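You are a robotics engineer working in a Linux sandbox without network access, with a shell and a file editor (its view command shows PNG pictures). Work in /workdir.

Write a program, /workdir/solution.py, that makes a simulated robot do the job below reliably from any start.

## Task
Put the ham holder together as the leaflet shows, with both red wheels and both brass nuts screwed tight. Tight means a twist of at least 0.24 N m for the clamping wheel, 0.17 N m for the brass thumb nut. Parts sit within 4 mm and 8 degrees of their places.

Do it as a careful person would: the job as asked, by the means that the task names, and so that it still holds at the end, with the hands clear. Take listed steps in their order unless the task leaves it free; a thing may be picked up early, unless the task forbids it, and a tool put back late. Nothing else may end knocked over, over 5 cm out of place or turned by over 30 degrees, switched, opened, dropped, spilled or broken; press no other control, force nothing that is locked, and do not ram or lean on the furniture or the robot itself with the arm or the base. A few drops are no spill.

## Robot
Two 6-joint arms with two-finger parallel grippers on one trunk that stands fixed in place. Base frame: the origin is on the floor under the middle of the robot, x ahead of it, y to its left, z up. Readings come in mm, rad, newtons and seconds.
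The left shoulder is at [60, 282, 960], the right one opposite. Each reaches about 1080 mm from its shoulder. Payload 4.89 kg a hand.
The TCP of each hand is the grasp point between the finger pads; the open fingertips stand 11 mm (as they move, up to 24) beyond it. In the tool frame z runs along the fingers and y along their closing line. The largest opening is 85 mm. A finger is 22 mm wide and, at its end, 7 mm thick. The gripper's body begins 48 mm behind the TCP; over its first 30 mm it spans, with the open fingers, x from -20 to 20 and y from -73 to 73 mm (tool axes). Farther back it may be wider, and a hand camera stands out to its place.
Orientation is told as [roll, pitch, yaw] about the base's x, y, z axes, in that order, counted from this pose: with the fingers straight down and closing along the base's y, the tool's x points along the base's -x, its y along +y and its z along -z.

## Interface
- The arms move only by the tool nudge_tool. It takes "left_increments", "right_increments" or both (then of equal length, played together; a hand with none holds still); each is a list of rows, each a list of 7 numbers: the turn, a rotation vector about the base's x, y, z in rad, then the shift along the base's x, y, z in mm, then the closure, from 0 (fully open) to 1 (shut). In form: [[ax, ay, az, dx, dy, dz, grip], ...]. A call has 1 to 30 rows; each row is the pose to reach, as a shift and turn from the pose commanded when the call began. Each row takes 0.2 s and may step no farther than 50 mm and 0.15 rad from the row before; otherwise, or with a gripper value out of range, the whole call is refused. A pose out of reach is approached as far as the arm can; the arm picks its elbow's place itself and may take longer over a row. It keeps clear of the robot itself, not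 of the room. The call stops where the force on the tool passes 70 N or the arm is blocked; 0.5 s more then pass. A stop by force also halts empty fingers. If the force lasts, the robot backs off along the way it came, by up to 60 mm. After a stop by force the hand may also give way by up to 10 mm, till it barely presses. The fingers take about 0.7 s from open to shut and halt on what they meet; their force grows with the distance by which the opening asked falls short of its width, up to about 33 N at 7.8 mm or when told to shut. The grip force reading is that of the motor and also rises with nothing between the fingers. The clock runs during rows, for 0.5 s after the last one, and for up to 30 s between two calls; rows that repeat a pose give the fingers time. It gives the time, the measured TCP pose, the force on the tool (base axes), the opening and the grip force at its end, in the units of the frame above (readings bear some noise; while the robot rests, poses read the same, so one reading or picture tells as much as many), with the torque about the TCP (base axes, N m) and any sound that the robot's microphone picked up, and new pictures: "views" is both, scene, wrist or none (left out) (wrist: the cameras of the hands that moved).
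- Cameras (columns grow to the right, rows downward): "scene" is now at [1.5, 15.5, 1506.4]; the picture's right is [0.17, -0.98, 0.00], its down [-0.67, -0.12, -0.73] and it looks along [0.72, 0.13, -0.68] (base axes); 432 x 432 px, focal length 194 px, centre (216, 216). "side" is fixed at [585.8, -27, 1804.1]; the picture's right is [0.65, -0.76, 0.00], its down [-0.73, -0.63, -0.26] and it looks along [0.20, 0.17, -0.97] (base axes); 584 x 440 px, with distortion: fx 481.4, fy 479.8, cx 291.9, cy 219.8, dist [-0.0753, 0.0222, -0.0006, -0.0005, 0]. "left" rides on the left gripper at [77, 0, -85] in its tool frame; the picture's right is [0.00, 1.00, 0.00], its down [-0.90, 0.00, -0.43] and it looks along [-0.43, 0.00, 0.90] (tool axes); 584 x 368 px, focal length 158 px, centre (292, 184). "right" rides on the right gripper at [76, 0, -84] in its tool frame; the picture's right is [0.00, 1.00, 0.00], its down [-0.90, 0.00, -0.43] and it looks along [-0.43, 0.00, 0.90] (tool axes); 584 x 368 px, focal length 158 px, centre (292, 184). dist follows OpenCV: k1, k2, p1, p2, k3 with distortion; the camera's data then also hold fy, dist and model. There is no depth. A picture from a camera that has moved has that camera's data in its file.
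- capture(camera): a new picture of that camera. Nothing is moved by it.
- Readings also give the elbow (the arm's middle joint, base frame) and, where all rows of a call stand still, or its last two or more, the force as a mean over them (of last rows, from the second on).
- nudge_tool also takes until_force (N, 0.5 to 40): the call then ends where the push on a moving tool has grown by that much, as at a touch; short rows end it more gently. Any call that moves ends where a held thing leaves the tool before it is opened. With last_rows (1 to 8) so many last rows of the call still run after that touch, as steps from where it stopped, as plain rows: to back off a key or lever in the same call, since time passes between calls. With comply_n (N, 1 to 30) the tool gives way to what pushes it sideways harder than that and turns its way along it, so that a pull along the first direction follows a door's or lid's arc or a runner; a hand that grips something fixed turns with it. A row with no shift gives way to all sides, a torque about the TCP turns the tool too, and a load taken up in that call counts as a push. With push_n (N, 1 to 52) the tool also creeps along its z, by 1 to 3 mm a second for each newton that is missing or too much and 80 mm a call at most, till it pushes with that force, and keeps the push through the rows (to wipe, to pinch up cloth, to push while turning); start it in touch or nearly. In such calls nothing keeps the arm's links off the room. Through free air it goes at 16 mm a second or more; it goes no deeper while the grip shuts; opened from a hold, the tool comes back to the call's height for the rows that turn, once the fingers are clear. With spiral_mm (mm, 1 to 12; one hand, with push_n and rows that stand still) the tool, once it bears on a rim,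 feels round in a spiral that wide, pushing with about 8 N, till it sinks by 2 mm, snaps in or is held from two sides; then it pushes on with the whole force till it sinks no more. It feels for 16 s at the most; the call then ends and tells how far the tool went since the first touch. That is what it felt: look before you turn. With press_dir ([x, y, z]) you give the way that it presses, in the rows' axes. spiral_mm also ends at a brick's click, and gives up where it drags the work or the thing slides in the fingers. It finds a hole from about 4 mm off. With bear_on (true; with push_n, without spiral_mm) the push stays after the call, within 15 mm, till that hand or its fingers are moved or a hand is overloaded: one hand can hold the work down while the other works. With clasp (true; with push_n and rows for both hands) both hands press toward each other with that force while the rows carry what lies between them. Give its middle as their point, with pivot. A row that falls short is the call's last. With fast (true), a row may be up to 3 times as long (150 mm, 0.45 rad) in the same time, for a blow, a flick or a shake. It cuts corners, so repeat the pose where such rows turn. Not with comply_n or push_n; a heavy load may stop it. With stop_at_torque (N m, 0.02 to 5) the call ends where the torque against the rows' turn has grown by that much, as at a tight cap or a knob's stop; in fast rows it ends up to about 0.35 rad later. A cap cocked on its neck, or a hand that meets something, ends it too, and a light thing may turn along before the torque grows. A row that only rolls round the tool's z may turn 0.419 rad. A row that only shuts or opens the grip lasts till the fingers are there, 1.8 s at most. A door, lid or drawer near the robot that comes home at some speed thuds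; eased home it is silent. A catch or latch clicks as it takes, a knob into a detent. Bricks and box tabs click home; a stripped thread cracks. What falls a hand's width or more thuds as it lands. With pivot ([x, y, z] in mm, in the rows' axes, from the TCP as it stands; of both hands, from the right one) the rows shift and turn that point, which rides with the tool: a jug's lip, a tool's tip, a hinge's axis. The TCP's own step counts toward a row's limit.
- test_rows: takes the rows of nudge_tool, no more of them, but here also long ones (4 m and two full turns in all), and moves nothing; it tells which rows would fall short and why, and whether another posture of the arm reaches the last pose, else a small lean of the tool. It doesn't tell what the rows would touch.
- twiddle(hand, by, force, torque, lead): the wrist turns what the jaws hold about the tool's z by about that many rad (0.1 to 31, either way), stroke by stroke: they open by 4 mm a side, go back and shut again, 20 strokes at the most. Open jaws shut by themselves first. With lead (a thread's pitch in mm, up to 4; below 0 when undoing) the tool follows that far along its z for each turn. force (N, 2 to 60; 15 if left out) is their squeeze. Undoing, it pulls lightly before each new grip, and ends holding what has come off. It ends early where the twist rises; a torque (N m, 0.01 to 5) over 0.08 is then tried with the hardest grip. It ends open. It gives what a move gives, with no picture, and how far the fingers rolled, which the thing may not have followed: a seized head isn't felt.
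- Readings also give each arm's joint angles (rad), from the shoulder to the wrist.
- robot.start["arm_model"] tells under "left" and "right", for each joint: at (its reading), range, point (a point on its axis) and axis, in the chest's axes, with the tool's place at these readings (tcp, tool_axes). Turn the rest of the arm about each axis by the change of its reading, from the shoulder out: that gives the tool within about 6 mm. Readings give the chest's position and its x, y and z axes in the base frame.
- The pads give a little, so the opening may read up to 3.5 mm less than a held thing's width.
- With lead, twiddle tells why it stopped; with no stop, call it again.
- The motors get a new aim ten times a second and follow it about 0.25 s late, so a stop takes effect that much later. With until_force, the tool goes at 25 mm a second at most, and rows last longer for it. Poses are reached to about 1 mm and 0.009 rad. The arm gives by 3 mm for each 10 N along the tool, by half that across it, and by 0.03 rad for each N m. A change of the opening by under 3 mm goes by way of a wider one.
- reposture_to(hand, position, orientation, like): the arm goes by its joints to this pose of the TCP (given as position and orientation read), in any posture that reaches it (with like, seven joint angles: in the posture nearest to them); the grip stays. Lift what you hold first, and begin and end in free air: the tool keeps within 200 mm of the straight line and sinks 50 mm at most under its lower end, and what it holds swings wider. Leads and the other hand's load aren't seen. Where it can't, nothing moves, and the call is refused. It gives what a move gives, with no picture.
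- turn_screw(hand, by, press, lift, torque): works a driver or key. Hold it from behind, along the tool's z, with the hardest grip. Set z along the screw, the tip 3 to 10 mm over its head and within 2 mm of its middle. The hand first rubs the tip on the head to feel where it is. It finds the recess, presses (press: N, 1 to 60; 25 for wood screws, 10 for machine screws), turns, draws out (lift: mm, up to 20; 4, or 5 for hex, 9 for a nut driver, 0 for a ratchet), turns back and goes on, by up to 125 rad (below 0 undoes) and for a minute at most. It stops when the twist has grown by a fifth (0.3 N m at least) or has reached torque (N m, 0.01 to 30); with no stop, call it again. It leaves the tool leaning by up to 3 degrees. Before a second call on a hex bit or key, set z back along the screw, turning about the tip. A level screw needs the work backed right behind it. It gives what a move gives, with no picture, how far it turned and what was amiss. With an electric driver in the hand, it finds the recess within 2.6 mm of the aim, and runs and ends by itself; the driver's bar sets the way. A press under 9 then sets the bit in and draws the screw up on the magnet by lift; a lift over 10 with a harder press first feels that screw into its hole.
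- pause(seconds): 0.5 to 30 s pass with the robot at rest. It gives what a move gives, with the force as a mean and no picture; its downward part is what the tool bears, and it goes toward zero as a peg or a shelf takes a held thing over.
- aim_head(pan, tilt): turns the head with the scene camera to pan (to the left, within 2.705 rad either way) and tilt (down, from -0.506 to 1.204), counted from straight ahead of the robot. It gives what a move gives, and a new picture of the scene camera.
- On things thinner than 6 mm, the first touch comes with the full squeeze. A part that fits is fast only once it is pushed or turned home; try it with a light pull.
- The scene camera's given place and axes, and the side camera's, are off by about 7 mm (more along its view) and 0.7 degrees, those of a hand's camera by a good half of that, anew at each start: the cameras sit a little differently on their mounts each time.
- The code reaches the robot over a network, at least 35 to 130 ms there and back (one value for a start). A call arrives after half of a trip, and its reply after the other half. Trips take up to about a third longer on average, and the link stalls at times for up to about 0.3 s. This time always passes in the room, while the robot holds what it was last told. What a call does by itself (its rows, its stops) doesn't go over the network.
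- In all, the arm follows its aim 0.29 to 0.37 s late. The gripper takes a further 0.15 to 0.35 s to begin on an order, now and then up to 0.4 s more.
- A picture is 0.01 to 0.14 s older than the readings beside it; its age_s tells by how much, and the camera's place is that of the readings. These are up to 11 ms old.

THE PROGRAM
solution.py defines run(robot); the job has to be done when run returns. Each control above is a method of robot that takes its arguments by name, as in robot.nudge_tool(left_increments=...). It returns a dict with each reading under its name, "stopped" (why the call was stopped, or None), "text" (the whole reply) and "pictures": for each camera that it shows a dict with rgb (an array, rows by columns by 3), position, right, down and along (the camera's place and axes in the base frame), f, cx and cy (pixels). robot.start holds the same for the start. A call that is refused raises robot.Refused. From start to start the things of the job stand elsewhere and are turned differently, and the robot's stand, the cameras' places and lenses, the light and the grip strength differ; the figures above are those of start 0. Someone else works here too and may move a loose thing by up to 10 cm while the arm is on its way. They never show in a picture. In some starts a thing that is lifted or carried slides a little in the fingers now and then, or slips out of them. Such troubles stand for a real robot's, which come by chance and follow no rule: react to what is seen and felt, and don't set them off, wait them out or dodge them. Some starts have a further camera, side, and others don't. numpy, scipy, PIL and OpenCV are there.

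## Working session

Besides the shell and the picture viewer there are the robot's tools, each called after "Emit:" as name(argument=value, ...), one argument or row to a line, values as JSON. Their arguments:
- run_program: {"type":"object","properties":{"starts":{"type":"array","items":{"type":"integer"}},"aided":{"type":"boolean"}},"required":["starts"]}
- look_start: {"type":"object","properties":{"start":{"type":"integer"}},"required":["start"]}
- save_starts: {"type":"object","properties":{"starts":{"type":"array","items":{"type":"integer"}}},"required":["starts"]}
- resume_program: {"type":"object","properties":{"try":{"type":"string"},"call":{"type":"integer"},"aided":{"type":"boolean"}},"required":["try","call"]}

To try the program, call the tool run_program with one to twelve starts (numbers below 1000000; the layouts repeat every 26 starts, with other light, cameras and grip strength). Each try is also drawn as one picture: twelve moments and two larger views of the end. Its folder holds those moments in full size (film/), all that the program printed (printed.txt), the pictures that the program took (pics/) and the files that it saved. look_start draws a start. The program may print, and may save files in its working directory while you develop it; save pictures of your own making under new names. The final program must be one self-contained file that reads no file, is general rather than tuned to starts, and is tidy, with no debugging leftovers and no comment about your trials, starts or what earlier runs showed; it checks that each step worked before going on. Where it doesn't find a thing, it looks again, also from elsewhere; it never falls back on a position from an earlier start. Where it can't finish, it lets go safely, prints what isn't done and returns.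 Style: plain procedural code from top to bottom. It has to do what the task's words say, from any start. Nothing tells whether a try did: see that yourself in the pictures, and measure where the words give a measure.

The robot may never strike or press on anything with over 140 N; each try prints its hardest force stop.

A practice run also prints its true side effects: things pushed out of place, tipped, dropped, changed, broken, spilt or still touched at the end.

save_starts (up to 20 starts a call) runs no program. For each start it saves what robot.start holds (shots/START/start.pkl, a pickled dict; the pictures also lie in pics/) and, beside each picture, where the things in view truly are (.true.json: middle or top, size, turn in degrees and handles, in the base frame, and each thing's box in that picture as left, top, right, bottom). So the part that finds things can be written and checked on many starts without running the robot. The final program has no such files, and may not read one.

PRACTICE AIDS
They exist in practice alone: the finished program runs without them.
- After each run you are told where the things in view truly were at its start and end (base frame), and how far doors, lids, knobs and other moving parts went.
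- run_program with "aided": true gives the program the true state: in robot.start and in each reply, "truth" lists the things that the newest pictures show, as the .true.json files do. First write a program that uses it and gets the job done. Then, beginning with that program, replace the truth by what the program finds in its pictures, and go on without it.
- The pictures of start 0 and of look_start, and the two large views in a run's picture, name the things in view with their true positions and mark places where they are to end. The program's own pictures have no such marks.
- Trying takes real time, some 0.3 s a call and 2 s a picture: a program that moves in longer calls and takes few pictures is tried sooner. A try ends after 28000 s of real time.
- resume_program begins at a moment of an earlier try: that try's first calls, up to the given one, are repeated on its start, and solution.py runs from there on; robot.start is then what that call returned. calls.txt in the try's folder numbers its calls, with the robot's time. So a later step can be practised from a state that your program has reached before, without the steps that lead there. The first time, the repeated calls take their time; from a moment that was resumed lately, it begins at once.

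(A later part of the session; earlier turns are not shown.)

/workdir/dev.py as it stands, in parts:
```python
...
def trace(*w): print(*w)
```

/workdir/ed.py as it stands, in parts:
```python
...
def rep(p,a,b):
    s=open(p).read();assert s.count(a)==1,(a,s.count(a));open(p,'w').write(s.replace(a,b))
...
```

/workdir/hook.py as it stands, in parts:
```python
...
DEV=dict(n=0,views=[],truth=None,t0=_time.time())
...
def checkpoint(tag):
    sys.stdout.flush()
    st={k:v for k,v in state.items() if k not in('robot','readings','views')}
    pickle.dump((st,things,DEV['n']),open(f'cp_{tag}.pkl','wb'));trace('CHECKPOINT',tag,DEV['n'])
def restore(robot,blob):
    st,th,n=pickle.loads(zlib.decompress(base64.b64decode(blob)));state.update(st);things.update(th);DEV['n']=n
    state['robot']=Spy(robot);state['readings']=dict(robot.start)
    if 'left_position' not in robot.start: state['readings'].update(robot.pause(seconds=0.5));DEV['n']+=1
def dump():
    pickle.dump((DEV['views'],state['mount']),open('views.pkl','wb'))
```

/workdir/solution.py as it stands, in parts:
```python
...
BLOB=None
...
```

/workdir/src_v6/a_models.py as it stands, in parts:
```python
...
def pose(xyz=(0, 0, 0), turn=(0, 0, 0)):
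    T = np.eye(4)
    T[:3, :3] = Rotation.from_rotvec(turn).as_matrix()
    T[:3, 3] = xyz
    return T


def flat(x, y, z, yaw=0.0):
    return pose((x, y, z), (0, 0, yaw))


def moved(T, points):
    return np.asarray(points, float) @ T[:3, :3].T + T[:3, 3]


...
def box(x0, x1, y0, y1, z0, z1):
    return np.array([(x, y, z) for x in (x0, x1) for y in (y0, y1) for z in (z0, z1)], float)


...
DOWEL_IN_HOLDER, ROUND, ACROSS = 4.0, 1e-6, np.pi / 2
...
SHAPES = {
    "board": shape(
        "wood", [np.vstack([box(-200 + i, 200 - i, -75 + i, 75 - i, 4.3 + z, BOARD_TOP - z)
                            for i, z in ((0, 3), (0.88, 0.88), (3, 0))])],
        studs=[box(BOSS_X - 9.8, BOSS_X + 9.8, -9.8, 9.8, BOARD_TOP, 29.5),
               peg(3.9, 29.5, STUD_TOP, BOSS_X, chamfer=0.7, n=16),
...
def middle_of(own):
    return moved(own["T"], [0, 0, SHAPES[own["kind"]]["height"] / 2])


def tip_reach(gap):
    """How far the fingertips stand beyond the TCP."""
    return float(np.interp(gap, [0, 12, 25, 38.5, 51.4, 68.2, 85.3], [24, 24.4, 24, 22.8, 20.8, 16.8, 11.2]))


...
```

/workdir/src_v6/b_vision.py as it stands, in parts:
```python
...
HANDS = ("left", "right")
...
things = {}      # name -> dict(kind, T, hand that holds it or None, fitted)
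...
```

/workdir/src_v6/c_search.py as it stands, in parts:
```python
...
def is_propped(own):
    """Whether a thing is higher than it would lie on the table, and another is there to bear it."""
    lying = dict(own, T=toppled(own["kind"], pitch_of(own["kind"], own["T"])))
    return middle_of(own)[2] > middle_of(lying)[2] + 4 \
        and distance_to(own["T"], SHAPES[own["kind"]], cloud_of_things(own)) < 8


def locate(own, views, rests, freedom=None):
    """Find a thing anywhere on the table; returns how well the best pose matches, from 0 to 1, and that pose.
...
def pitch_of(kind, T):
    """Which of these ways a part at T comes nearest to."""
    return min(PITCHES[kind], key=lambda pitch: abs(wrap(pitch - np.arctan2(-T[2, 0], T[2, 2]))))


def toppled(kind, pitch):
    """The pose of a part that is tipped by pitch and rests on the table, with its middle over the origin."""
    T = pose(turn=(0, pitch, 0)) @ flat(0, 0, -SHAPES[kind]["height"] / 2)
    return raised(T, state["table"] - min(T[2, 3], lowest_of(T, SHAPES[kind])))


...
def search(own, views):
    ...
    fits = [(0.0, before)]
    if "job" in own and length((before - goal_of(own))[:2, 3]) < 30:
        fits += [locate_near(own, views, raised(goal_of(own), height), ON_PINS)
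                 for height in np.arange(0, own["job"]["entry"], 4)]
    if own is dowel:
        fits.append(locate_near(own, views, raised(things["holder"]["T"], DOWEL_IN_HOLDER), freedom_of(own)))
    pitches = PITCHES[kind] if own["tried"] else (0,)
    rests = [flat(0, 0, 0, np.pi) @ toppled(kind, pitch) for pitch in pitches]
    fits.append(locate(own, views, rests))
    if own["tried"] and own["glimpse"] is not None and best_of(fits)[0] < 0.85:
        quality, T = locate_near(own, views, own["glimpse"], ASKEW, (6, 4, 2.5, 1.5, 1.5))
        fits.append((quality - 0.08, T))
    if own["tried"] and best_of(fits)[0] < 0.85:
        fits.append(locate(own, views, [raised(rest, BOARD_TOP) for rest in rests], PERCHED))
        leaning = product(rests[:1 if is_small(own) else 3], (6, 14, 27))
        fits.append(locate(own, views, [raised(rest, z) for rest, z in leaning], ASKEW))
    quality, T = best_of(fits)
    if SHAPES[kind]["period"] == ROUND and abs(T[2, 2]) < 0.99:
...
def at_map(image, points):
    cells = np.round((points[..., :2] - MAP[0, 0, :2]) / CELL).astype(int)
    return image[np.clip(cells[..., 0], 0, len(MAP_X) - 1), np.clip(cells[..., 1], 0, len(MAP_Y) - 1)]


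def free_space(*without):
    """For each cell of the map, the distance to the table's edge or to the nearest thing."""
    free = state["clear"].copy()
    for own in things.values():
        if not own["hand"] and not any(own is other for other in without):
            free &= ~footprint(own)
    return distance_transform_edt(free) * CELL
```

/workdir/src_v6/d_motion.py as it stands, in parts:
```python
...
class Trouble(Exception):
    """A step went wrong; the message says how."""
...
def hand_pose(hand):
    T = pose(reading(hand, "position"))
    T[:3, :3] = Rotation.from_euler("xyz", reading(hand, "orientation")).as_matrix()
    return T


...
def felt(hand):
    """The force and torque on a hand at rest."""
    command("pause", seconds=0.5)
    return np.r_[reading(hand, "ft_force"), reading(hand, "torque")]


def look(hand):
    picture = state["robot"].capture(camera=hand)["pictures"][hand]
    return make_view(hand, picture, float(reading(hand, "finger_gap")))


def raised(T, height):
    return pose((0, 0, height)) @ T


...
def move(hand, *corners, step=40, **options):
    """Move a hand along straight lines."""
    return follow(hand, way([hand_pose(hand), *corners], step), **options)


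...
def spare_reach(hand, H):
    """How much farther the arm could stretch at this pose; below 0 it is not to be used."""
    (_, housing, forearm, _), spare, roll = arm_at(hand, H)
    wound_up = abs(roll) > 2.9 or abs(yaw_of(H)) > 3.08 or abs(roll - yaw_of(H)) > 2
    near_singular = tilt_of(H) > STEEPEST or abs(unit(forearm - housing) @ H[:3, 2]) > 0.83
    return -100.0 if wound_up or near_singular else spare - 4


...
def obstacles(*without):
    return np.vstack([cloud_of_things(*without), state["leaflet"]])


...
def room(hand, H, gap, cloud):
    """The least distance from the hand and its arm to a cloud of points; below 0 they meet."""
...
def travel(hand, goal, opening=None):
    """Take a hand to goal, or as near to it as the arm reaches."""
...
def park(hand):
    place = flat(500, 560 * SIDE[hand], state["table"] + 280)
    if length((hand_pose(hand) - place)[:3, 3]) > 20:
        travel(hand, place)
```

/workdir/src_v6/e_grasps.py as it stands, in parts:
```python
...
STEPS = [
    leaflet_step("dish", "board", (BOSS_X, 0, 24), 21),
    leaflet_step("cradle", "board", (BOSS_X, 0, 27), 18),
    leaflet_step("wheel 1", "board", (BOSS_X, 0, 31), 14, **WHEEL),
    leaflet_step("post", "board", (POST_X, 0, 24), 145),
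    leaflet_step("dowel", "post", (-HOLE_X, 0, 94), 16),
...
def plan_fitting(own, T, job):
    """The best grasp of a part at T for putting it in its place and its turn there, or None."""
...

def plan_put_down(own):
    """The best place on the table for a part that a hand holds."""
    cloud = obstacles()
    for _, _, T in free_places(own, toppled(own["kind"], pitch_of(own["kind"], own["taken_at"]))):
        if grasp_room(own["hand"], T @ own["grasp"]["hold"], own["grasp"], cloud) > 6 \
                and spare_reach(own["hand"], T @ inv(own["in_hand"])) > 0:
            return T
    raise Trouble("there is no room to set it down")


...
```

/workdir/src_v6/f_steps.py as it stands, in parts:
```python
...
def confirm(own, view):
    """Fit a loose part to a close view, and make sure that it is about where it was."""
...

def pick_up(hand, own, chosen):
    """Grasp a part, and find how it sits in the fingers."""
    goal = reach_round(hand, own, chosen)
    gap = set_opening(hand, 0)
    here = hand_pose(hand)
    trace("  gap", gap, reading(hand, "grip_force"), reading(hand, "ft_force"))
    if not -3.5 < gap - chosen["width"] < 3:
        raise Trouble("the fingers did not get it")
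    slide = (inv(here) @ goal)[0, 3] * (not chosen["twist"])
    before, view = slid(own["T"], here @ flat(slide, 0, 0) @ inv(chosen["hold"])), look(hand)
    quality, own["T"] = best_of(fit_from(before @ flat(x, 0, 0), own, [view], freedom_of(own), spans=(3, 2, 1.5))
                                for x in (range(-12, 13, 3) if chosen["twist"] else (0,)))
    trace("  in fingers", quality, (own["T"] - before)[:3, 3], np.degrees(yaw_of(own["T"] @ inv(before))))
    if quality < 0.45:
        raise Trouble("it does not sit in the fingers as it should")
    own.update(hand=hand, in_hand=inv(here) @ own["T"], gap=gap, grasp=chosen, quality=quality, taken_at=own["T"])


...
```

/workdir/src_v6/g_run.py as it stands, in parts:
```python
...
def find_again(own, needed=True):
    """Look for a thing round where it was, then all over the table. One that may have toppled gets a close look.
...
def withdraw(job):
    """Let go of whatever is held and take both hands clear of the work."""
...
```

```bash
cd /workdir && cat src/g_run.py; cat x16.py x11.py; cat build.py; cat ed.py
```

```text
# ---------------------------------------------------------------- looking round

SEARCH_ORDER = ("board", "dish", "holder", "arm", "post", "saddle", "cradle", "bar", "wheel 1", "wheel 2",
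                "nut 1", "nut 2")
# Hand, x, y, yaw, roll and pitch. The slanted views tell the table's height from the cameras'.
LOOKOUTS = (("right", 760, -260, -0.8, -0.3, 0), ("right", 940, -130, 0, 0, -0.4), ("right", 780, -20, 0.9, 0.3, 0),
            ("left", 780, 120, -0.9, -0.3, 0), ("left", 930, 220, 0, 0, -0.4), ("left", 700, 300, 0.3, 0, 0.2),
            ("left", 930, 500, 0, 0, -0.4), ("left", 780, 620, 0.9, 0.3, 0))


def view_from(hand, H):
    """A view from the pose H, or from above it if there is no room."""
    park("right" if hand == "left" else "left")
    H = drawn_in(hand, H)
    while room(hand, H, FULL_GAP, obstacles()) < 25 and H[2, 3] < state["table"] + 330:
        H = drawn_in(hand, raised(H, 15) @ flat(-6, 0, 0))
    travel(hand, H, FULL_GAP)
    felt(hand)
    return look(hand)


def views_all_over():
    return [view_from(hand, pose((x, y, NOMINAL_TABLE + 220), (roll, pitch, 0)) @ flat(0, 0, 0, yaw))
            for hand, x, y, yaw, roll, pitch in LOOKOUTS]


def views_over(point, height):
    """Two views from a height over a point of the table, by the nearer hand."""
    return [view_from("left" if point[1] > 0 else "right",
                      pose((point[0], point[1] + side * height / 4, state["table"] + height), (0, -0.2, 0))
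                      @ flat(0, 0, 0, 1.0 * side)) for side in (1, -1)]


def survey():
    """Look over the whole table, find all parts and calibrate the hand cameras on them."""
    views = views_all_over()
    map_the_table(views)
    for name in SEARCH_ORDER:
        own = thing(name.split()[0], np.eye(4))
        own["T"] = candidates(own, views, flat(0, 0, state["table"]), 1)[0][1]
        things[name] = own
    calibrate(views, (8, 6, 4, 2.5, 1.5))
    for name in SEARCH_ORDER:
        quality, things[name]["T"] = locate(things[name], views, [flat(0, 0, state["table"])])
        things[name]["astray"] = quality < FOUND
        trace(name, quality, things[name]["T"][:2, 3])
    map_the_table(views)
    map_the_leaflet(views)
    things["dowel"] = thing("dowel", raised(things["holder"]["T"], DOWEL_IN_HOLDER))
    for yaw in (2.2, 0, -2.2):
        H = flat(*things["holder"]["T"][:2, 3], state["table"] + 105, yaw) @ pose((40, 0, 0), (0, -0.2, 0))
        if room("left", H, FULL_GAP, obstacles()) > 25:
            views.append(view_from("left", H))
    calibrate(views, (4, 2.5, 1.5, 1.5))
    things["dowel"]["T"] = raised(things["holder"]["T"], DOWEL_IN_HOLDER)
    things["board"]["fitted"] = True
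    trace("calibrated", state["table"], state["correction"]["left"][:3, 3], np.degrees(turn_of(state["correction"]["left"])))


def find_again(own, needed=True):
    """Look for a thing round where it was, then all over the table. One that may have toppled gets a close look.

    One that isn't needed yet and can't be found is left till its turn comes.
    """
    for views in (lambda: views_over(own["T"][:3, 3], 190), views_all_over):
        own["astray"] = True
        review(views())
        if own["tried"] and own["glimpse"] is not None:
            own["astray"] = True
            review(views_over(middle_of(dict(own, T=own["glimpse"])), 60 + 0.6 * SHAPES[own["kind"]]["radius"]))
        if not own["astray"]:
            return
    own["astray"] = needed
    if needed:
        raise Trouble(f"the {own['kind']} is nowhere to be seen")


# ---------------------------------------------------------------- the job

def bring_within_reach(own, job):
    """Move a part on the table till the left hand can take it for fitting; returns that grasp and its turn."""
    for _ in range(6):
        plan = plan_fitting(own, own["T"], job)
        if plan:
            park("right")
            return plan
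        hand, chosen, T = plan_shift(own, job)
        trace(" shift", hand, own["T"][:2, 3], T[:2, 3], np.degrees([tilt_of(chosen["take"]), chosen["twist"]]))
        park("right" if hand == "left" else "left")
        if abs(chosen["twist"]) > 0.35:
            draw_nearer(hand, own, chosen)
            find_again(own)
        else:
            pick_up(hand, own, chosen)
            view = put_down(own, T)
            if pitch_of(own["kind"], own["taken_at"]):
                find_again(own)
            else:
                confirm(own, view)
    raise Trouble("it cannot be brought within reach")


def inspect_pins(job, yaw):
    """With the hand still empty, find from close by where the pins for a part stand."""
    tops = raised(place_of(job), job["entry"])
    view = view_from("left", flat(*moved(tops, [0, 0, 45]), yaw))
    refit_assembly(view, tops)
    if job["on"] != "board":
        T0 = things[job["on"]]["T"]  # dev
        fit([things[job["on"]]], [view], PLAY, spans=(3, 2.5, 1.5, 1.5))
        trace("  play", (things[job["on"]]["T"] - T0)[:2, 3], np.degrees(yaw_of(things[job["on"]]["T"] @ inv(T0))), np.degrees(yaw_of(things[job["on"]]["T"] @ inv(things["board"]["T"]))))


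def fit_part(job):
    """Fetch a part, or take it again if it is on its pins, put it in its place and see that it is there."""
    own = things[job["name"]]
    if "job" in own and in_line(own, job):
        park("right")
        own["T"] = own["T"] @ flat(0, 0, 0, whole_periods(own))
        pick_up("left", own, own["fitting_grasp"])
    else:
        chosen, turn = bring_within_reach(own, job)
        if job["name"] in ("post", "dowel", "saddle") or "job" in own:
            inspect_pins(job, yaw_of(place_of(job) @ flat(0, 0, 0, turn) @ chosen["hold"]))
        pick_up("left", own, chosen)
        own.update(job=job, turn=turn, fitting_grasp=chosen, to_turn=None)
        enter(own, job)
    slide_down(own, job)
    view = screw_down(own, job) if job["pitch"] else let_go(own)
    own["T"] = goal_of(own)
    refit_assembly(view, own["T"])
    goal = goal_of(own)
    quality, T = locate_near(own, [view], goal, PLAY)
    trace("  placed", quality, (T - goal)[:3, 3], np.degrees(yaw_of(T @ inv(goal))), colour_share(own, [view]))
    least = 0.25 if job["name"] == "dowel" else 0.45      # wood on wood shows weak edges
    if quality < least or length((T - goal)[:3, 3]) > 3.5 or abs(yaw_of(T @ inv(goal))) > 0.12:
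        raise Trouble("it is not in its place")
    own["fitted"] = True


def free_the_hands(job):
    """Set down what a hand still holds, open the fingers and lift them clear."""
    for hand in HANDS:
        own = load_of(hand)
        if own and on_pins(own, job):
            move(hand, drawn_in(hand, raised(hand_pose(hand), job["entry"] + 8 - height_of(own, job))),
                 step=2, until_force=12)
        if own and (on_pins(own, job) or length((own["T"] - own["taken_at"])[:3, 3]) < 3):
            let_go(own)
        elif own:
            put_down(own, plan_put_down(own))
        elif reading(hand, "position")[2] < state["table"] + 260:
            if state["grip"][hand] == 1:
                set_opening(hand, reading(hand, "finger_gap") + 12)
            move(hand, drawn_in(hand, hand_pose(hand) @ flat(0, 0, 40)), step=8, until_force=10)


def do_step(job):
    """Work at a step of the leaflet till it is done; after a trouble, free the hands and look again."""
    own, troubled = things[job["name"]], False
    for _ in range(8):
        if state["knocks"] > 2:
            raise Trouble("the arms keep running into something")
        trace(job["name"])
        try:
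            if troubled:
                free_the_hands(job)
                own["astray"] = True
            for other in things.values():
                if other["astray"]:
                    find_again(other, needed=other is own or other["fitted"])
            if job["name"] == "wheel 1":
                slide_board()
            return fit_part(job)
        except Trouble as trouble:
            print(f"{job['name']}: {trouble}")
            trace(f"TROUBLE {job['name']}: {trouble}")
            troubled = True
    raise Trouble(f"the {job['name']} could not be fitted")


def begin(robot):
    state.update(robot=robot, readings=dict(robot.start), grip={hand: 0.0 for hand in HANDS}, blue={}, knocks=0,
                 table=NOMINAL_TABLE, correction={hand: np.eye(4) for hand in HANDS}, leaflet=np.zeros((0, 3)))
    state["mount"] = {hand: inv(hand_pose(hand)) @ camera_pose(robot.start["pictures"][hand]) for hand in HANDS}
    things.clear()


def withdraw(job):
    """Let go of whatever is held and take both hands clear of the work."""
    for _ in range(3):
        try:
            free_the_hands(job)
            for hand in HANDS:
                park(hand)
            return
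        except Trouble as trouble:
            print(f"clearing the hands: {trouble}")


def run(robot):
    begin(robot)
    job = STEPS[0]
    try:
        survey()
        checkpoint('0')  # dev
        for job in STEPS:
            do_step(job)
            checkpoint(str(1 + [j["name"] for j in STEPS].index(job["name"])))  # dev
    except Exception as trouble:
        print(f"Giving up: {trouble}.")
        trace(__import__("traceback").format_exc())
    withdraw(job)
    left_over = [job["name"] for job in STEPS if job["name"] not in things or not things[job["name"]]["fitted"]]
    print(f"Not done: {', '.join(left_over)}." if left_over else "The ham holder is put together.")
def knock_over(own,side=1):
    T=own['T'];H=T@flat(0,-side*45,95+tip_reach(0),np.pi/2)
    H=min((H,H@flat(0,0,0,np.pi)),key=lambda H:abs(yaw_of(H)))
    park('right');travel('left',H,0);move('left',pose(T[:3,1]*side*75)@H,step=6);move('left',raised(hand_pose('left'),90))
def run(robot):
    try:
        begin(Spy(robot));survey()
        own=things['post'];job=STEPS[3]
        for job_ in STEPS[:2]: do_step(job_)
        slide_board()
        bring_within_reach(own,job)
        T=own['T'];trace('POST',T[:3,3],np.degrees(yaw_of(T)))
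        side=max((1,-1),key=lambda s:at_map(free_space(own),moved(T,[(x,s*y,0) for x in(-45,0,45) for y in (60,100,140,180)])).min())
        knock_over(own,side);checkpoint('k')
        lying=T@pose((0,side*20,0),(-side*np.pi/2,0,0))@flat(0,-side*20,0);own['T']=lying
        for v in views_over(middle_of(own),150): pass
        c=middle_of(own)
        for e in (1,-1):
            d=lying[:3,2]*e;yaw=np.arctan2(-d[1],-d[0])
            view_from('left',flat(*(c+d*95+(0,0,70)),yaw)@pose(turn=(0,-0.3,0)))
    except Exception as e:
        import traceback;traceback.print_exc(file=TRACE);print('FAILED',repr(e))
    finally: dump();TRACE.flush()
plain_run=run
def run(robot):
    try:
        plain_run(Spy(robot));print("TWIST",[round(float(t['twist']),2) for t in things.values() if t.get('twist')])
    except Exception as e:
        import traceback;traceback.print_exc(file=TRACE);print('FAILED',repr(e))
    finally: dump();TRACE.flush()
import sys,glob,base64,zlib
src=''.join(open(f).read() for f in sorted(glob.glob('/workdir/src/[a-y]_*.py')))
if len(sys.argv)>1:
    src+=open('/workdir/hook.py').read()
    src+='BLOB=%r\n'%(base64.b64encode(zlib.compress(open(sys.argv[2],'rb').read())) if len(sys.argv)>2 else None)
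    src+=open('/workdir/xc.py').read()+open(sys.argv[1]).read()
open('/workdir/solution.py','w').write(src);compile(src,'s','exec');print(len(src.split('\n')),'lines')
def sub(p,a,b,new):
    s=open(p).read();i=s.index(a);j=s.index(b,i) if b else len(s)
    open(p,'w').write(s[:i]+new+s[j:])
def rep(p,a,b):
    s=open(p).read();assert s.count(a)==1,(a,s.count(a));open(p,'w').write(s.replace(a,b))
A,B,C,D,E,F,G=['/workdir/src/'+n+'.py' for n in 'a_models b_vision c_search d_motion e_grasps f_steps g_run'.split()]
```

```bash
cd /workdir && python3 clean.py && wc -l solution.py && grep -n "trace\|checkpoint\|# dev" solution.py | head
```

```text
unused top-level: []
1910 lines
1909 solution.py
```

Emit:
run_program(
  starts=[51,52],
)

```text
start 51: the program ran to its end; ended at 1314 s after 827 calls; force stops 0; side effects: none; picture: runs/046_start51/film.png
truly, at the start (base frame, mm): ham holder board middle [892.0, 252.0, 824.0], turned -94.0 degrees; fat dish middle [941.0, 577.0, 748.0], turned -84.0 degrees; ham cradle middle [703.0, 536.0, 763.0], turned -92.0 degrees; wooden post middle [987.0, -144.0, 795.0], turned -79.0 degrees; dowel middle [673.0, 232.0, 760.0], turned -70.0 degrees; cross arm middle [822.0, -197.0, 772.0], turned -68.0 degrees; hoof saddle middle [775.0, -64.0, 753.0], turned -75.0 degrees; clamp bar middle [720.0, 93.0, 750.0], turned 18.0 degrees; clamping wheel middle [669.0, 435.0, 750.0], turned -66.0 degrees; brass thumb nut middle [650.0, 288.0, 748.0], turned -93.0 degrees; clamping wheel middle [676.0, 350.0, 750.0], turned -102.0 degrees; brass thumb nut middle [737.0, 219.0, 748.0], turned -100.0 degrees; dowel holder middle [673.0, 232.0, 750.0], turned -70.0 degrees
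truly, at the end (base frame, mm): ham holder board middle [858.0, 409.0, 824.0], turned -86.0 degrees; fat dish middle [850.0, 523.0, 772.0], turned -81.0 degrees; ham cradle middle [851.0, 523.0, 790.0], turned -86.0 degrees; wooden post middle [868.0, 270.0, 819.0], turned -86.0 degrees; dowel middle [866.0, 294.0, 874.0], turned -47.0 degrees; cross arm middle [866.0, 279.0, 906.0], turned -86.0 degrees; hoof saddle middle [864.0, 319.0, 907.0], turned -86.0 degrees; clamp bar middle [863.0, 318.0, 930.0], turned 94.0 degrees; clamping wheel middle [869.0, 245.0, 904.0], turned -73.0 degrees; brass thumb nut middle [924.0, 323.0, 933.0], turned -81.0 degrees; clamping wheel middle [850.0, 524.0, 781.0], turned -175.0 degrees; brass thumb nut middle [804.0, 315.0, 933.0], turned -138.0 degrees
dish: it is not where it was
arm: it has slipped out of the fingers
The ham holder is put together.

start 52: the program ran to its end; ended at 1179 s after 737 calls; force stops 0; side effects: none; picture: runs/046_start52/film.png
truly, at the start (base frame, mm): ham holder board middle [881.0, 204.0, 824.0], turned -94.0 degrees; fat dish middle [890.0, 521.0, 748.0], turned -98.0 degrees; ham cradle middle [718.0, 510.0, 763.0], turned -73.0 degrees; wooden post middle [943.0, -137.0, 795.0], turned -91.0 degrees; dowel middle [751.0, 284.0, 760.0], turned -101.0 degrees; cross arm middle [776.0, -176.0, 772.0], turned -56.0 degrees; hoof saddle middle [766.0, -50.0, 753.0], turned -87.0 degrees; clamp bar middle [709.0, 61.0, 750.0], turned 34.0 degrees; clamping wheel middle [685.0, 340.0, 750.0], turned -66.0 degrees; brass thumb nut middle [660.0, 232.0, 748.0], turned -105.0 degrees; clamping wheel middle [746.0, 342.0, 750.0], turned -97.0 degrees; brass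 thumb nut middle [703.0, 170.0, 748.0], turned -91.0 degrees; dowel holder middle [751.0, 284.0, 750.0], turned -101.0 degrees
truly, at the end (base frame, mm): ham holder board middle [859.0, 543.0, 824.0], turned -87.0 degrees; fat dish middle [854.0, 659.0, 772.0], turned -94.0 degrees; ham cradle middle [853.0, 659.0, 790.0], turned -87.0 degrees; wooden post middle [866.0, 404.0, 819.0], turned -87.0 degrees; dowel middle [864.0, 429.0, 874.0], turned -81.0 degrees; cross arm middle [865.0, 414.0, 906.0], turned -87.0 degrees; hoof saddle middle [862.0, 453.0, 907.0], turned -87.0 degrees; clamp bar middle [862.0, 453.0, 930.0], turned 93.0 degrees; clamping wheel middle [854.0, 658.0, 781.0], turned -76.0 degrees; brass thumb nut middle [923.0, 456.0, 933.0], turned -146.0 degrees; clamping wheel middle [867.0, 379.0, 904.0], turned 175.0 degrees; brass thumb nut middle [803.0, 450.0, 933.0], turned -109.0 degrees
dowel: it has shifted too far in the fingers
The ham holder is put together.
```

```bash
cd /workdir && cp solution.py clean_v6.py && cat hook.py xc.py show.py; tail -n 12 runs/045_start14/calls.txt | cut -c1-220; ls runs/045_start14 runs/045_start14/pics | tail -20; tail -5 runs/045_start14/trace.txt
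```

```text
# ================================================================ DEV ONLY
import sys, pickle, base64, zlib, time as _time
np.set_printoptions(suppress=True, precision=2, linewidth=170)
KIND={'ham holder board':'board','fat dish':'dish','ham cradle':'cradle','wooden post':'post','dowel':'dowel','cross arm':'arm','hoof saddle':'saddle','clamp bar':'bar','clamping wheel':'wheel','brass thumb nut':'nut','dowel holder':'holder'}
DEV=dict(n=0,views=[],truth=None,t0=_time.time())
def true_things(tr):
    out={}
    for t in tr:
        if t['name'] not in KIND: continue
        k=KIND[t['name']];n=k
        if k in('wheel','nut'): n=k+('2' if k+'1' in out else '1')
        T=flat(*t['centre'][:2],t['foot_top_z'][0],np.radians(t['yaw']))
        if k=='arm':T=T@flat(10.5,0,0)
        out[n]=thing(k,T)
    return out
def trace(*words):
    print(f"[{DEV['n']} t={state['readings']['time_s']:.0f} r={_time.time()-DEV['t0']:.0f}]",*[round(float(w),2) if isinstance(w,(float,np.floating)) else w for w in words],file=TRACE,flush=True)
report=trace
LOG=open('calls.log','w');TRACE=open('trace.txt','w')
class Spy:
    def __init__(s,r): s.r=r; s.start=r.start; s.Refused=r.Refused
    def __getattr__(s,name):
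        def f(**kw):
            DEV['n']+=1
            rep=getattr(s.r,name)(**kw)
            if rep.get('truth'): DEV['truth']=rep['truth']
            if name!='capture':
                h='right' if 'right_increments' in kw else 'left';rows=kw.get(h+'_increments',[[0]*7])
                LOG.write(f"{DEV['n']} {rep['time_s']:.1f} {name[:5]} {h[0]} n={len(rows)} {np.array(rows[-1])} {({k:v for k,v in kw.items() if 'increments' not in k})} -> {np.array(rep[h+'_position'])} {np.degrees(rep[h+'_orientation'])} F{np.array(rep[h+'_ft_force'])} T{np.array(rep[h+'_torque'])} gap {rep[h+'_finger_gap']} {rep[h+'_grip_force']} {(rep.get('stopped') or '')[:70]}\n");LOG.flush()
            if name=='capture':
                c=kw['camera'];p=dict(rep['pictures'][c]);rgb=p.pop('rgb')
                DEV['views'].append(dict(n=DEV['n'],cam=c,pic=p,png=cv2.imencode('.png',rgb)[1].tobytes(),gap=state['readings'].get(c+'_finger_gap'),things=pickle.dumps(things),cal=pickle.dumps((state.get('correction'),state.get('table'))),truth=rep.get('truth')))
            elif (rep.get("stopped") and "as much as was asked" not in rep["stopped"] and "torque grew" not in rep["stopped"]) or name in('twiddle',) or "push_n" in kw:
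                print('     >>',name,{k:v for k,v in kw.items() if 'increments' not in k},'|',(rep.get('stopped') or '').replace('the commanded pose now lies on the row\'s line, as far along as the tool got','')[:200],file=TRACE)
            if rep.get('sound'): print('     >> SOUND',DEV['n'],rep['sound'],file=TRACE)
            return rep
        return f
def checkpoint(tag):
    sys.stdout.flush()
    st={k:v for k,v in state.items() if k not in('robot','readings','views')}
    pickle.dump((st,things,DEV['n']),open(f'cp_{tag}.pkl','wb'));trace('CHECKPOINT',tag,DEV['n'])
def restore(robot,blob):
    st,th,n=pickle.loads(zlib.decompress(base64.b64decode(blob)));state.update(st);things.update(th);DEV['n']=n
    state['robot']=Spy(robot);state['readings']=dict(robot.start)
    if 'left_position' not in robot.start: state['readings'].update(robot.pause(seconds=0.5));DEV['n']+=1
def dump():
    pickle.dump((DEV['views'],state['mount']),open('views.pkl','wb'))
"""show.py run idx... : overlay of the state *after* fit (things at next capture not known) """
exec(open('dev.py').read())
def load_views(run):
    D,m=pickle.load(open(glob.glob('/workdir/runs/%03d_%s/views.pkl'%(int(run.split('s')[0]),'start'+run.split('s')[1] if 's' in run else '*'))[0],'rb'));state['mount']=m
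    return D
def view_of(d,setup=True):
    if setup:
        things.clear();things.update(pickle.loads(d['things']));state['correction'],state['table']=pickle.loads(d['cal'])
    p=dict(d['pic'],rgb=cv2.imdecode(np.frombuffer(d['png'],np.uint8),-1))
    return make_view(d['cam'],p,d['gap'])
if __name__=='__main__':
    D=load_views(sys.argv[1]);ns=[int(a) for a in sys.argv[2:] if a.isdigit()];print([d['n'] for d in D])
    full='full' in sys.argv;ims=[]
    for d in D:
        if d['n'] in ns:
            v=view_of(d);k=2 if full else 3
            im=overlay(v,k) if 'raw' not in sys.argv else cv2.resize(v['rgb'].astype(np.uint8)[...,::-1],None,fx=k,fy=k,interpolation=cv2.INTER_CUBIC)
            im=np.ascontiguousarray(im if full else im[100*k:310*k,192*k:392*k]);cv2.putText(im,str(d['n']),(5,25),0,.9,(255,255,255),2);ims.append(im)
    c=(2 if len(ims)>2 else 1) if full else 3
    while len(ims)%c and len(ims)>c: ims.append(ims[0]*0)
    im=np.vstack([np.hstack(ims[i:i+c]) for i in range(0,len(ims),c)])
    if im.shape[1]>1900: im=cv2.resize(im,None,fx=.75,fy=.75,interpolation=cv2.INTER_AREA)
    cv2.imwrite('v/a.png',im)
98 175.7 s nudge_tool
99 180.5 s nudge_tool
100 183.8 s nudge_tool
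101 185.0 s nudge_tool
102 188.0 s nudge_tool
103 189.0 s pause
104 189.1 s capture
105 193.5 s nudge_tool
106 194.5 s pause
107 194.6 s capture
108 201.0 s nudge_tool
109 202.5 s nudge_tool
094_left.json
094_left.png
097_left.json
097_left.png
099_left.json
099_left.png
103_left.json
103_left.png
107_right.json
107_right.png
112_right.json
112_right.png
115_right.json
115_right.png
120_right.json
120_right.png
129_left.json
129_left.png
132_left.json
132_left.png
    travel(hand, H, FULL_GAP)
    ~~~~~~^^^^^^^^^^^^^^^^^^^
  File "solution.py", line 1018, in travel
    raise Trouble(f"the {hand} hand did not get through")
<run_path>.Trouble: the left hand did not get through
```

```bash
cd /workdir && cat > p1.py <<'EOF'
exec(open('ed.py').read())
rep(C,'''def toppled(kind, pitch):
    """The pose of a part that is tipped by pitch and rests on the table, with its middle over the origin."""
    T = pose(turn=(0, pitch, 0)) @ flat(0, 0, -SHAPES[kind]["height"] / 2)
''','''def on_broad_face(own):
    return own["kind"] == "post" and abs(own["T"][2, 1]) > 0.7


def toppled(kind, pitch, roll=0.0):
    """The pose of a part that is tipped by pitch or roll and rests on the table, with its middle over the origin."""
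    T = pose(turn=(roll, pitch, 0)) @ flat(0, 0, -SHAPES[kind]["height"] / 2)
''')
rep(C,'''    lying = dict(own, T=toppled(own["kind"], pitch_of(own["kind"], own["T"])))
''','''    tipped = (0, ACROSS) if on_broad_face(own) else (pitch_of(own["kind"], own["T"]), 0)
    lying = dict(own, T=toppled(own["kind"], *tipped))
''')
rep(C,'''    fits.append(locate(own, views, rests))
''','''    if own["tried"] and kind == "post":
        rests.insert(0, toppled(kind, 0, ACROSS))
    fits.append(locate(own, views, rests))
''')
rep(E,'''def plan_put_down(own):''','''def rolling_over(own, outward):
    """Poses of the shut hand that roll a flat-lying post over the edge toward outward, and then withdraw.

    The fingertips press on its face just inside the upper edge and circle the lower one.
    """
    half = abs(outward @ own["T"][:3, :3]) @ (45, 20, 55)
    top = middle_of(own) + half * outward + 20 * np.sign(own["T"][2, 1]) * own["T"][:3, 1]
    edge = flat(*top[:2], top[2] - 40, np.arctan2(-outward[1], -outward[0]))
    arc = [edge @ pose(moved(pose(turn=(0, -angle, 0)), (5, 0, 37)), (0, -0.2 * angle, 0)) @ flat(-11, 0, tip_reach(0))
           for angle in np.linspace(0, 1.35, 16)]
    return [raised(arc[0], 30), *arc, pose(25 * outward) @ arc[-1], pose(40 * outward + (0, 0, 60)) @ arc[-1]]


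def plan_tip_up(own):
    """The hand and its way to stand up a post that lies on its broad face, best of all on an end."""
    cloud, space, plans = obstacles(own), free_space(own), []
    for hand, axis, side in product(HANDS, (0, 2), (1, -1)):
        outward = side * own["T"][:3, axis]
        poses = rolling_over(own, outward)
        around = min(room(hand, H, 0, cloud) if spare_reach(hand, H) > 0 else -1 for H in poses)
        ground = at_map(space, moved(poses[8], box(-15, 30, -50, 50, 0, 0))).min()
        if around > 2 and ground > 0:
            plans.append((20 * (axis == 0) + 300 * outward[2] - min(around, 10) - min(ground, 10), hand, poses))
    if not plans:
        raise Trouble("there is no room to stand it up")
    return min(plans, key=lambda p: p[0])[1:]


def plan_put_down(own):''')
rep(F,'''def pick_up(hand, own, chosen):''','''def tip_up(own):
    """Stand up a post that lies on its broad face, and so is too wide for the fingers."""
    hand, (above, *arc, aside, away) = plan_tip_up(own)
    park("right" if hand == "left" else "left")
    travel(hand, above, 0)
    confirm(own, look(hand))
    if not move(hand, raised(arc[0], -4), step=2, until_force=8):
        raise Trouble("the fingers did not meet it")
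    offset = pose((0, 0, hand_pose(hand)[2, 3] - arc[0][2, 3]))
    move(hand, *(offset @ H for H in arc[1:]), step=4, until_force=25)
    move(hand, aside, away, step=5, until_force=15)


def pick_up(hand, own, chosen):''')
rep(G,'''        plan = plan_fitting(own, own["T"], job)
        if plan:
            park''','''        if on_broad_face(own):
            tip_up(own)
            find_again(own)
            continue
        plan = plan_fitting(own, own["T"], job)
        if plan:
            park''')
EOF
python3 p1.py && cat > x17.py <<'EOF'
def run(robot):
    try:
        restore(robot,BLOB)
        own=things['post'];job=STEPS[3]
        find_again(own);trace('FOUND',own['T'],on_broad_face(own))
        hand, (above, *arc, aside, away) = plan_tip_up(own)
        trace(hand,above,arc[-1])
        park("right" if hand == "left" else "left")
        travel(hand, above, 0)
        confirm(own, look(hand))
        checkpoint('m')
        trace(move(hand, raised(arc[0], -4), step=2, until_force=8))
        offset = pose((0, 0, hand_pose(hand)[2, 3] - arc[0][2, 3]));trace(offset[2,3])
        for k in range(1,16,2):
            trace(k,move(hand, *(offset @ H for H in arc[k:k+2]), step=4, until_force=25),felt(hand));look(hand)
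            trace([t for t in DEV['truth'] if 'post' in t['name']])
        move(hand, aside, away, step=5, until_force=15);look(hand)
        find_again(own);trace('FOUND',own['T'],on_broad_face(own))
    except Exception as e:
        import traceback;traceback.print_exc(file=TRACE);print('FAILED',repr(e))
    finally: dump();TRACE.flush()
EOF
python3 build.py x17.py runs/045_start14/cp_k.pkl; grep CHECK runs/045_start14/trace.txt
```

```text
2059 lines
[101 t=185 r=200] CHECKPOINT k 101
```

Emit:
resume_program(
  try="runs/045_start14",
  call=101,
  aided=true,
)

```text
start 14: the program ran to its end; ended at 260 s after 53 calls; force stops 0; side effects: none; picture: runs/047_start14/film.png
truly, at the start (base frame, mm): ham holder board middle [934.0, 231.0, 824.0], turned -83.0 degrees; fat dish middle [950.0, 574.0, 748.0], turned -102.0 degrees; ham cradle middle [745.0, 518.0, 763.0], turned -60.0 degrees; wooden post middle [933.0, -62.0, 795.0], turned -102.0 degrees; dowel middle [664.0, 323.0, 760.0], turned -110.0 degrees; cross arm middle [794.0, -144.0, 772.0], turned -103.0 degrees; hoof saddle middle [768.0, -41.0, 753.0], turned -91.0 degrees; clamp bar middle [713.0, 103.0, 750.0], turned 21.0 degrees; clamping wheel middle [786.0, 309.0, 750.0], turned -69.0 degrees; brass thumb nut middle [652.0, 248.0, 748.0], turned -65.0 degrees; clamping wheel middle [758.0, 383.0, 750.0], turned -104.0 degrees; brass thumb nut middle [796.0, 191.0, 748.0], turned -108.0 degrees; dowel holder middle [664.0, 323.0, 750.0], turned -110.0 degrees
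truly, at the end (base frame, mm): ham holder board middle [833.0, 595.0, 824.0], turned -69.0 degrees; fat dish middle [791.0, 702.0, 772.0], turned -79.0 degrees; ham cradle middle [791.0, 703.0, 790.0], turned -69.0 degrees; wooden post middle [920.0, 53.0, 760.0], turned -102.0 degrees; dowel middle [664.0, 323.0, 760.0], turned -110.0 degrees; cross arm middle [794.0, -144.0, 772.0], turned -103.0 degrees; hoof saddle middle [768.0, -41.0, 753.0], turned -91.0 degrees; clamp bar middle [713.0, 103.0, 750.0], turned 21.0 degrees; clamping wheel middle [786.0, 309.0, 750.0], turned -69.0 degrees; brass thumb nut middle [652.0, 248.0, 748.0], turned -65.0 degrees; clamping wheel middle [758.0, 383.0, 750.0], turned -104.0 degrees; brass thumb nut middle [796.0, 191.0, 748.0], turned -108.0 degrees; leaflet middle [1183.0, 177.0, 873.0], turned -93.0 degrees; dowel holder middle [664.0, 323.0, 750.0], turned -110.0 degrees
```

```bash
cd /workdir && cut -c1-420 runs/047_start14/trace.txt; cut -c1-230 runs/047_start14/calls.log | tail -32
```

```text
[107 t=194 r=209]   search post [0.   0.98] [862.13  65.23 739.56] [865.66  64.6  759.56] [90.   88.07]
[113 t=207 r=225]   search post [0.   0.99] [865.66  64.6  759.56] [865.79  64.73 759.56] [  90.   -139.01]
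[113 t=207 r=225] FOUND [[  0.21   0.     0.98 865.79]
 [  0.98  -0.    -0.21  64.73]
 [  0.     1.    -0.   759.56]
 [  0.     0.     0.     1.  ]] True
[113 t=207 r=225] left [[  0.98   0.21   0.   859.92]
 [ -0.21   0.98   0.    65.98]
 [  0.     0.     1.   830.56]
 [  0.     0.     0.     1.  ]] [[  0.94   0.21  -0.26 814.93]
 [ -0.2    0.98   0.06  75.59]
 [  0.27   0.     0.96 772.74]
 [  0.     0.     0.     1.  ]]
[115 t=210 r=229]   seen 0.97 [ 0.16 -0.48 -0.  ] 0.89
[115 t=210 r=229]   flipped 0.97
[115 t=210 r=229] CHECKPOINT m 115
[116 t=215 r=234] stopped in row 18 (left hand): the force on the tool changed by as much as was asked; the commanded pose now lies on the row's line, as far along as the tool got
[116 t=215 r=234] 3.34
[118 t=217 r=236] 1 None [ 0.8  -0.1   1.   -0.01  0.02  0.01]
[119 t=217 r=237] [{'name': 'wooden post', 'centre': [920.0, 53.0, 760.0], 'size': [90.0, 40.0, 110.0], 'yaw': -102.0, 'tilt': 90, 'foot_top_z': [740.0, 780.0]}]
[121 t=219 r=240] 3 None [-0.1  -0.1   0.2  -0.04  0.02 -0.03]
[122 t=219 r=241] [{'name': 'wooden post', 'centre': [920.0, 53.0, 760.0], 'size': [90.0, 40.0, 110.0], 'yaw': -102.0, 'tilt': 90, 'foot_top_z': [740.0, 780.0]}]
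[124 t=222 r=243] 5 None [-1.3  -0.2  -0.2  -0.02  0.    0.  ]
[125 t=222 r=244] [{'name': 'wooden post', 'centre': [920.0, 53.0, 760.0], 'size': [90.0, 40.0, 110.0], 'yaw': -102.0, 'tilt': 90, 'foot_top_z': [740.0, 780.0]}]
[127 t=224 r=246] 7 None [ 0.1  -0.5  -0.3   0.02  0.   -0.02]
[128 t=224 r=247] [{'name': 'wooden post', 'centre': [920.0, 53.0, 760.0], 'size': [90.0, 40.0, 110.0], 'yaw': -102.0, 'tilt': 90, 'foot_top_z': [740.0, 780.0]}]
[130 t=226 r=249] 9 None [-0.2   0.2   0.8  -0.04 -0.01 -0.03]
[131 t=226 r=251] [{'name': 'wooden post', 'centre': [920.0, 53.0, 760.0], 'size': [90.0, 40.0, 110.0], 'yaw': -102.0, 'tilt': 90, 'foot_top_z': [740.0, 780.0]}]
[133 t=228 r=253] 11 None [-0.3   0.3  -0.3  -0.02 -0.02 -0.02]
[134 t=228 r=254] [{'name': 'wooden post', 'centre': [920.0, 53.0, 760.0], 'size': [90.0, 40.0, 110.0], 'yaw': -102.0, 'tilt': 90, 'foot_top_z': [740.0, 780.0]}]
[136 t=231 r=256] 13 None [ 0.2   0.5   0.2   0.01 -0.02  0.  ]
[137 t=231 r=257] [{'name': 'wooden post', 'centre': [920.0, 53.0, 760.0], 'size': [90.0, 40.0, 110.0], 'yaw': -102.0, 'tilt': 90, 'foot_top_z': [740.0, 780.0]}]
[139 t=233 r=259] 15 None [ 0.2  -0.8   1.    0.03  0.01 -0.01]
[140 t=233 r=260] [{'name': 'wooden post', 'centre': [920.0, 53.0, 760.0], 'size': [90.0, 40.0, 110.0], 'yaw': -102.0, 'tilt': 90, 'foot_top_z': [740.0, 780.0]}]
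[148 t=248 r=277]   search post [0.   0.98] [865.95  64.24 759.56] [865.88  64.47 759.56] [90.   79.51]
[154 t=260 r=289]   search post [0.   0.99] [865.88  64.47 759.56] [865.81  64.54 759.56] [  90.   -123.94]
[154 t=260 r=289] FOUND [[  0.21   0.     0.98 865.81]
 [  0.98  -0.    -0.21  64.54]
 [  0.     1.    -0.   759.56]
 [  0.     0.     0.     1.  ]] True
106 194.5 pause l n=1 [0 0 0 0 0 0 0] {'seconds': 0.5} -> [862.1  17.5 929.2] [  9.68  -6.42 -57.81] F[-0.4 -0.6  1.1] T[0.01 0.02 0.  ] gap 84.7 0.0 
108 200.2 nudge l n=20 [  -0.4     0.01    1.96   57.34   57.97 -100.09    0.  ] {} -> [919.9  75.4 829.1] [-9.63 -6.07 57.81] F[-0.3 -0.8  0.6] T[-0.01 -0.05  0.01] gap 84.7 0.0 
109 201.3 pause l n=1 [0 0 0 0 0 0 0] {'seconds': 0.5} -> [919.8  75.4 829. ] [-9.63 -6.07 57.7 ] F[ 0.2  0.4 -0.3] T[-0.02  0.01 -0.01] gap 84.7 0.1 
111 205.7 nudge l n=18 [  0.4   -0.    -1.96  -3.54 -39.66  14.46   0.  ] {} -> [915.8  36.  843.9] [  9.68  -6.02 -57.41] F[0.6 0.3 0.6] T[ 0.01 -0.01 -0.01] gap 84.7 0.1 
112 206.8 pause l n=1 [0 0 0 0 0 0 0] {'seconds': 0.5} -> [915.9  36.1 844. ] [  9.68  -6.07 -57.3 ] F[-0.3 -0.5 -0.5] T[ 0.01  0.04 -0.03] gap 84.7 0.0 
114 210.2 nudge l n=8 [ -0.08   0.19   0.78 -55.98  29.88 -13.44   1.  ] {} -> [860.   65.7 831.3] [  0.11  -0.29 -12.49] F[-0.3  0.  -0.7] T[-0.01 -0.03 -0.03] gap 0.1 20.5 
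116 214.6 nudge l n=18 [ -0.     0.01   0.01  -0.08   0.28 -34.74   1.  ] {'until_force': 8} -> [860.1  66.5 803.9] [  0.     0.   -12.03] F[-0.3  0.3  1.2] T[-0.02  0.01  0.02] gap 0.1 16.2 stopped in row 18 (left hand): the forc
117 215.7 nudge l n=2 [-0.01 -0.04 -0.   -7.57  1.06 -0.11  1.  ] {'until_force': 25} -> [851.8  67.  803.4] [ -0.11  -2.12 -11.97] F[-0.5 -0.6 -0.7] T[ 0.03  0.01 -0.01] gap 0.1 20.5 
118 216.8 pause l n=1 [0 0 0 0 0 0 0] {'seconds': 0.5} -> [851.9  66.9 803.6] [ -0.11  -2.12 -11.97] F[ 0.8 -0.1  1. ] T[-0.01  0.02  0.01] gap 0.1 20.8 
120 218.0 nudge l n=2 [-0.01 -0.03 -0.   -6.7   2.22 -1.16  1.  ] {'until_force': 25} -> [845.8  69.2 802.2] [  0.06  -4.07 -11.97] F[-0.1 -0.3 -0.3] T[ 0.   -0.01 -0.02] gap 0.1 20.9 
121 219.1 pause l n=1 [0 0 0 0 0 0 0] {'seconds': 0.5} -> [845.8  69.2 802.2] [  0.06  -4.07 -11.97] F[-0.1 -0.1  0.2] T[-0.04  0.02 -0.03] gap 0.1 20.9 
123 220.5 nudge l n=3 [-0.01 -0.04 -0.   -7.65  1.43 -2.32  1.  ] {'until_force': 25} -> [837.5  71.  800.1] [ -0.17  -6.13 -11.97] F[-0.2  0.1 -0.1] T[0.01 0.02 0.  ] gap 0.1 20.7 
124 221.5 pause l n=1 [0 0 0 0 0 0 0] {'seconds': 0.5} -> [837.3  71.  800. ] [ -0.17  -6.13 -11.97] F[-1.3 -0.2 -0.2] T[-0.02  0.    0.  ] gap 0.1 20.5 
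126 222.7 nudge l n=2 [-0.   -0.04 -0.   -5.71  1.03 -3.81  1.  ] {'until_force': 25} -> [832.7  71.6 796.4] [  0.11  -8.19 -12.09] F[ 0.3  1.1 -0.7] T[-0.04  0.    0.02] gap 0.1 20.8 
127 223.8 pause l n=1 [0 0 0 0 0 0 0] {'seconds': 0.5} -> [832.8  71.6 796.6] [  0.    -8.19 -12.09] F[ 0.1 -0.5 -0.3] T[ 0.02  0.   -0.02] gap 0.1 20.5 
129 225.2 nudge l n=3 [-0.01 -0.04  0.   -7.1   1.69 -5.14  1.  ] {'until_force': 25} -> [825.1  73.5 791.2] [  0.29 -10.43 -12.09] F[ 0.3 -0.1  0. ] T[ 0.02 -0.02 -0.01] gap 0.1 20.7 
130 226.2 pause l n=1 [0 0 0 0 0 0 0] {'seconds': 0.5} -> [825.1  73.5 791.1] [  0.29 -10.43 -12.09] F[-0.2  0.2  0.8] T[-0.04 -0.01 -0.03] gap 0.1 20.7 
132 227.4 nudge l n=2 [-0.01 -0.03 -0.   -4.46  0.87 -5.27  1.  ] {'until_force': 25} -> [820.7  74.7 786.3] [ -0.11 -12.32 -11.97] F[-0.6  0.7  0.1] T[ 0.02 -0.01  0.03] gap 0.1 20.6 
133 228.5 pause l n=1 [0 0 0 0 0 0 0] {'seconds': 0.5} -> [820.8  74.6 786.1] [  0.   -12.32 -11.97] F[-0.3  0.3 -0.3] T[-0.02 -0.02 -0.02] gap 0.1 20.9 
135 229.9 nudge l n=3 [-0.01 -0.04 -0.   -4.24  0.64 -6.63  1.  ] {'until_force': 25} -> [816.6  75.2 779.1] [ -0.23 -14.61 -12.03] F[ 0.2  0.1 -0.6] T[ 0.03 -0.01  0.02] gap 0.1 20.9 
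136 230.9 pause l n=1 [0 0 0 0 0 0 0] {'seconds': 0.5} -> [816.6  75.2 778.9] [ -0.23 -14.61 -12.03] F[0.2 0.5 0.2] T[ 0.01 -0.02  0.  ] gap 0.1 21.0 
138 231.9 nudge l n=1 [ 0.   -0.02  0.   -1.67  0.39 -2.82  1.  ] {'until_force': 25} -> [814.8  75.  776.5] [  0.11 -15.3  -12.09] F[-0.4  0.5  0.9] T[-0.05 -0.01 -0.01] gap 0.1 21.3 
139 233.0 pause l n=1 [0 0 0 0 0 0 0] {'seconds': 0.5} -> [814.7  74.9 776.3] [  0.11 -15.3  -12.09] F[ 0.2 -0.8  1. ] T[ 0.03  0.01 -0.01] gap 0.1 21.0 
141 237.6 nudge l n=19 [ -0.    -0.    -0.   -38.89   9.05  56.44   1.  ] {'until_force': 15} -> [775.9  85.1 833.3] [  0.11 -15.3  -12.09] F[ 1.  -0.2 -0.5] T[-0.01 -0.01  0.  ] gap 0.1 21.1 
143 241.3 nudge l n=13 [-0.23  0.09  1.18 90.05 26.64 96.26  0.  ] {} -> [865.5 111.3 929. ] [-9.68 -6.3  57.7 ] F[ 0.3 -0.5 -0.3] T[0.   0.01 0.02] gap 84.8 0.1 
144 242.3 pause l n=1 [0 0 0 0 0 0 0] {'seconds': 0.5} -> [865.5 111.3 929.2] [-9.68 -6.36 57.58] F[ 0.  -0.9  0.3] T[ 0.01 -0.01  0.04] gap 84.8 0.0 
146 246.7 nudge l n=18 [  0.4    0.    -1.96   0.45 -94.56   0.36   0.  ] {} -> [867.   17.  928.8] [  9.4   -6.13 -57.81] F[-0.1  0.2  0.9] T[ 0.03 -0.01  0.  ] gap 84.8 0.0 
147 247.8 pause l n=1 [0 0 0 0 0 0 0] {'seconds': 0.5} -> [867.1  17.1 929. ] [  9.4   -6.13 -57.7 ] F[0.3 0.6 0.6] T[-0.02  0.04  0.01] gap 84.8 0.1 
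149 253.5 nudge l n=20 [ -0.39  -0.     1.96  52.57  58.26 -99.89   0.  ] {} -> [919.5  75.3 830.7] [-9.51 -6.19 57.7 ] F[-0.2 -0.3  0.1] T[-0.01  0.    0.  ] gap 84.8 0.1 
150 254.5 pause l n=1 [0 0 0 0 0 0 0] {'seconds': 0.5} -> [919.4  75.3 830.7] [-9.51 -6.19 57.7 ] F[ 1.3 -0.1 -0.4] T[0.03 0.   0.  ] gap 84.8 0.0 
152 259.0 nudge l n=18 [  0.39   0.    -1.96  -2.91 -39.66  12.76   0.  ] {} -> [915.6  35.3 842.7] [  9.68  -6.53 -57.58] F[-0.8  1.1  0.5] T[ 0.02 -0.03  0.  ] gap 84.8 0.1 
153 260.0 pause l n=1 [0 0 0 0 0 0 0] {'seconds': 0.5} -> [915.5  35.3 842.5] [  9.68  -6.47 -57.52] F[-0.2  0.6  0. ] T[0.04 0.02 0.  ] gap 84.8 0.2 
```

```bash
cd /workdir && cat > x17.py <<'EOF'
def run(robot):
    try:
        restore(robot,BLOB)
        own=things['post'];job=STEPS[3]
        hand, (above, *arc, aside, away) = plan_tip_up(own)
        trace(move(hand, raised(arc[0], -4), step=2, until_force=8))
        offset = pose((0, 0, hand_pose(hand)[2, 3] - arc[0][2, 3]-3));trace(offset[2,3])
        for k in range(0,16,2):
            trace(k,move(hand, *(offset @ H for H in arc[k:k+2]), step=4, until_force=25),felt(hand));look(hand)
            trace([list(t.values())[1:] for t in DEV['truth'] if 'post' in t['name']])
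        move(hand, aside, away, step=5, until_force=15);look(hand)
        trace([list(t.values())[1:] for t in DEV['truth'] if 'post' in t['name']])
        find_again(own);trace('FOUND',own['T'],on_broad_face(own))
    except Exception as e:
        import traceback;traceback.print_exc(file=TRACE);print('FAILED',repr(e))
    finally: dump();TRACE.flush()
EOF
python3 build.py x17.py runs/047_start14/cp_m.pkl; head -20 runs/047_start14/calls.txt
```

```text
2054 lines
1 2.4 s nudge_tool
2 4.9 s nudge_tool
3 6.0 s pause
4 6.0 s capture
5 8.4 s nudge_tool
6 9.5 s pause
7 9.6 s capture
8 12.0 s nudge_tool
9 13.0 s pause
10 13.0 s capture
11 17.4 s nudge_tool
12 21.4 s nudge_tool
13 22.4 s pause
14 22.5 s capture
15 24.9 s nudge_tool
16 25.9 s pause
17 25.9 s capture
18 28.1 s nudge_tool
19 29.1 s pause
20 29.2 s capture
```

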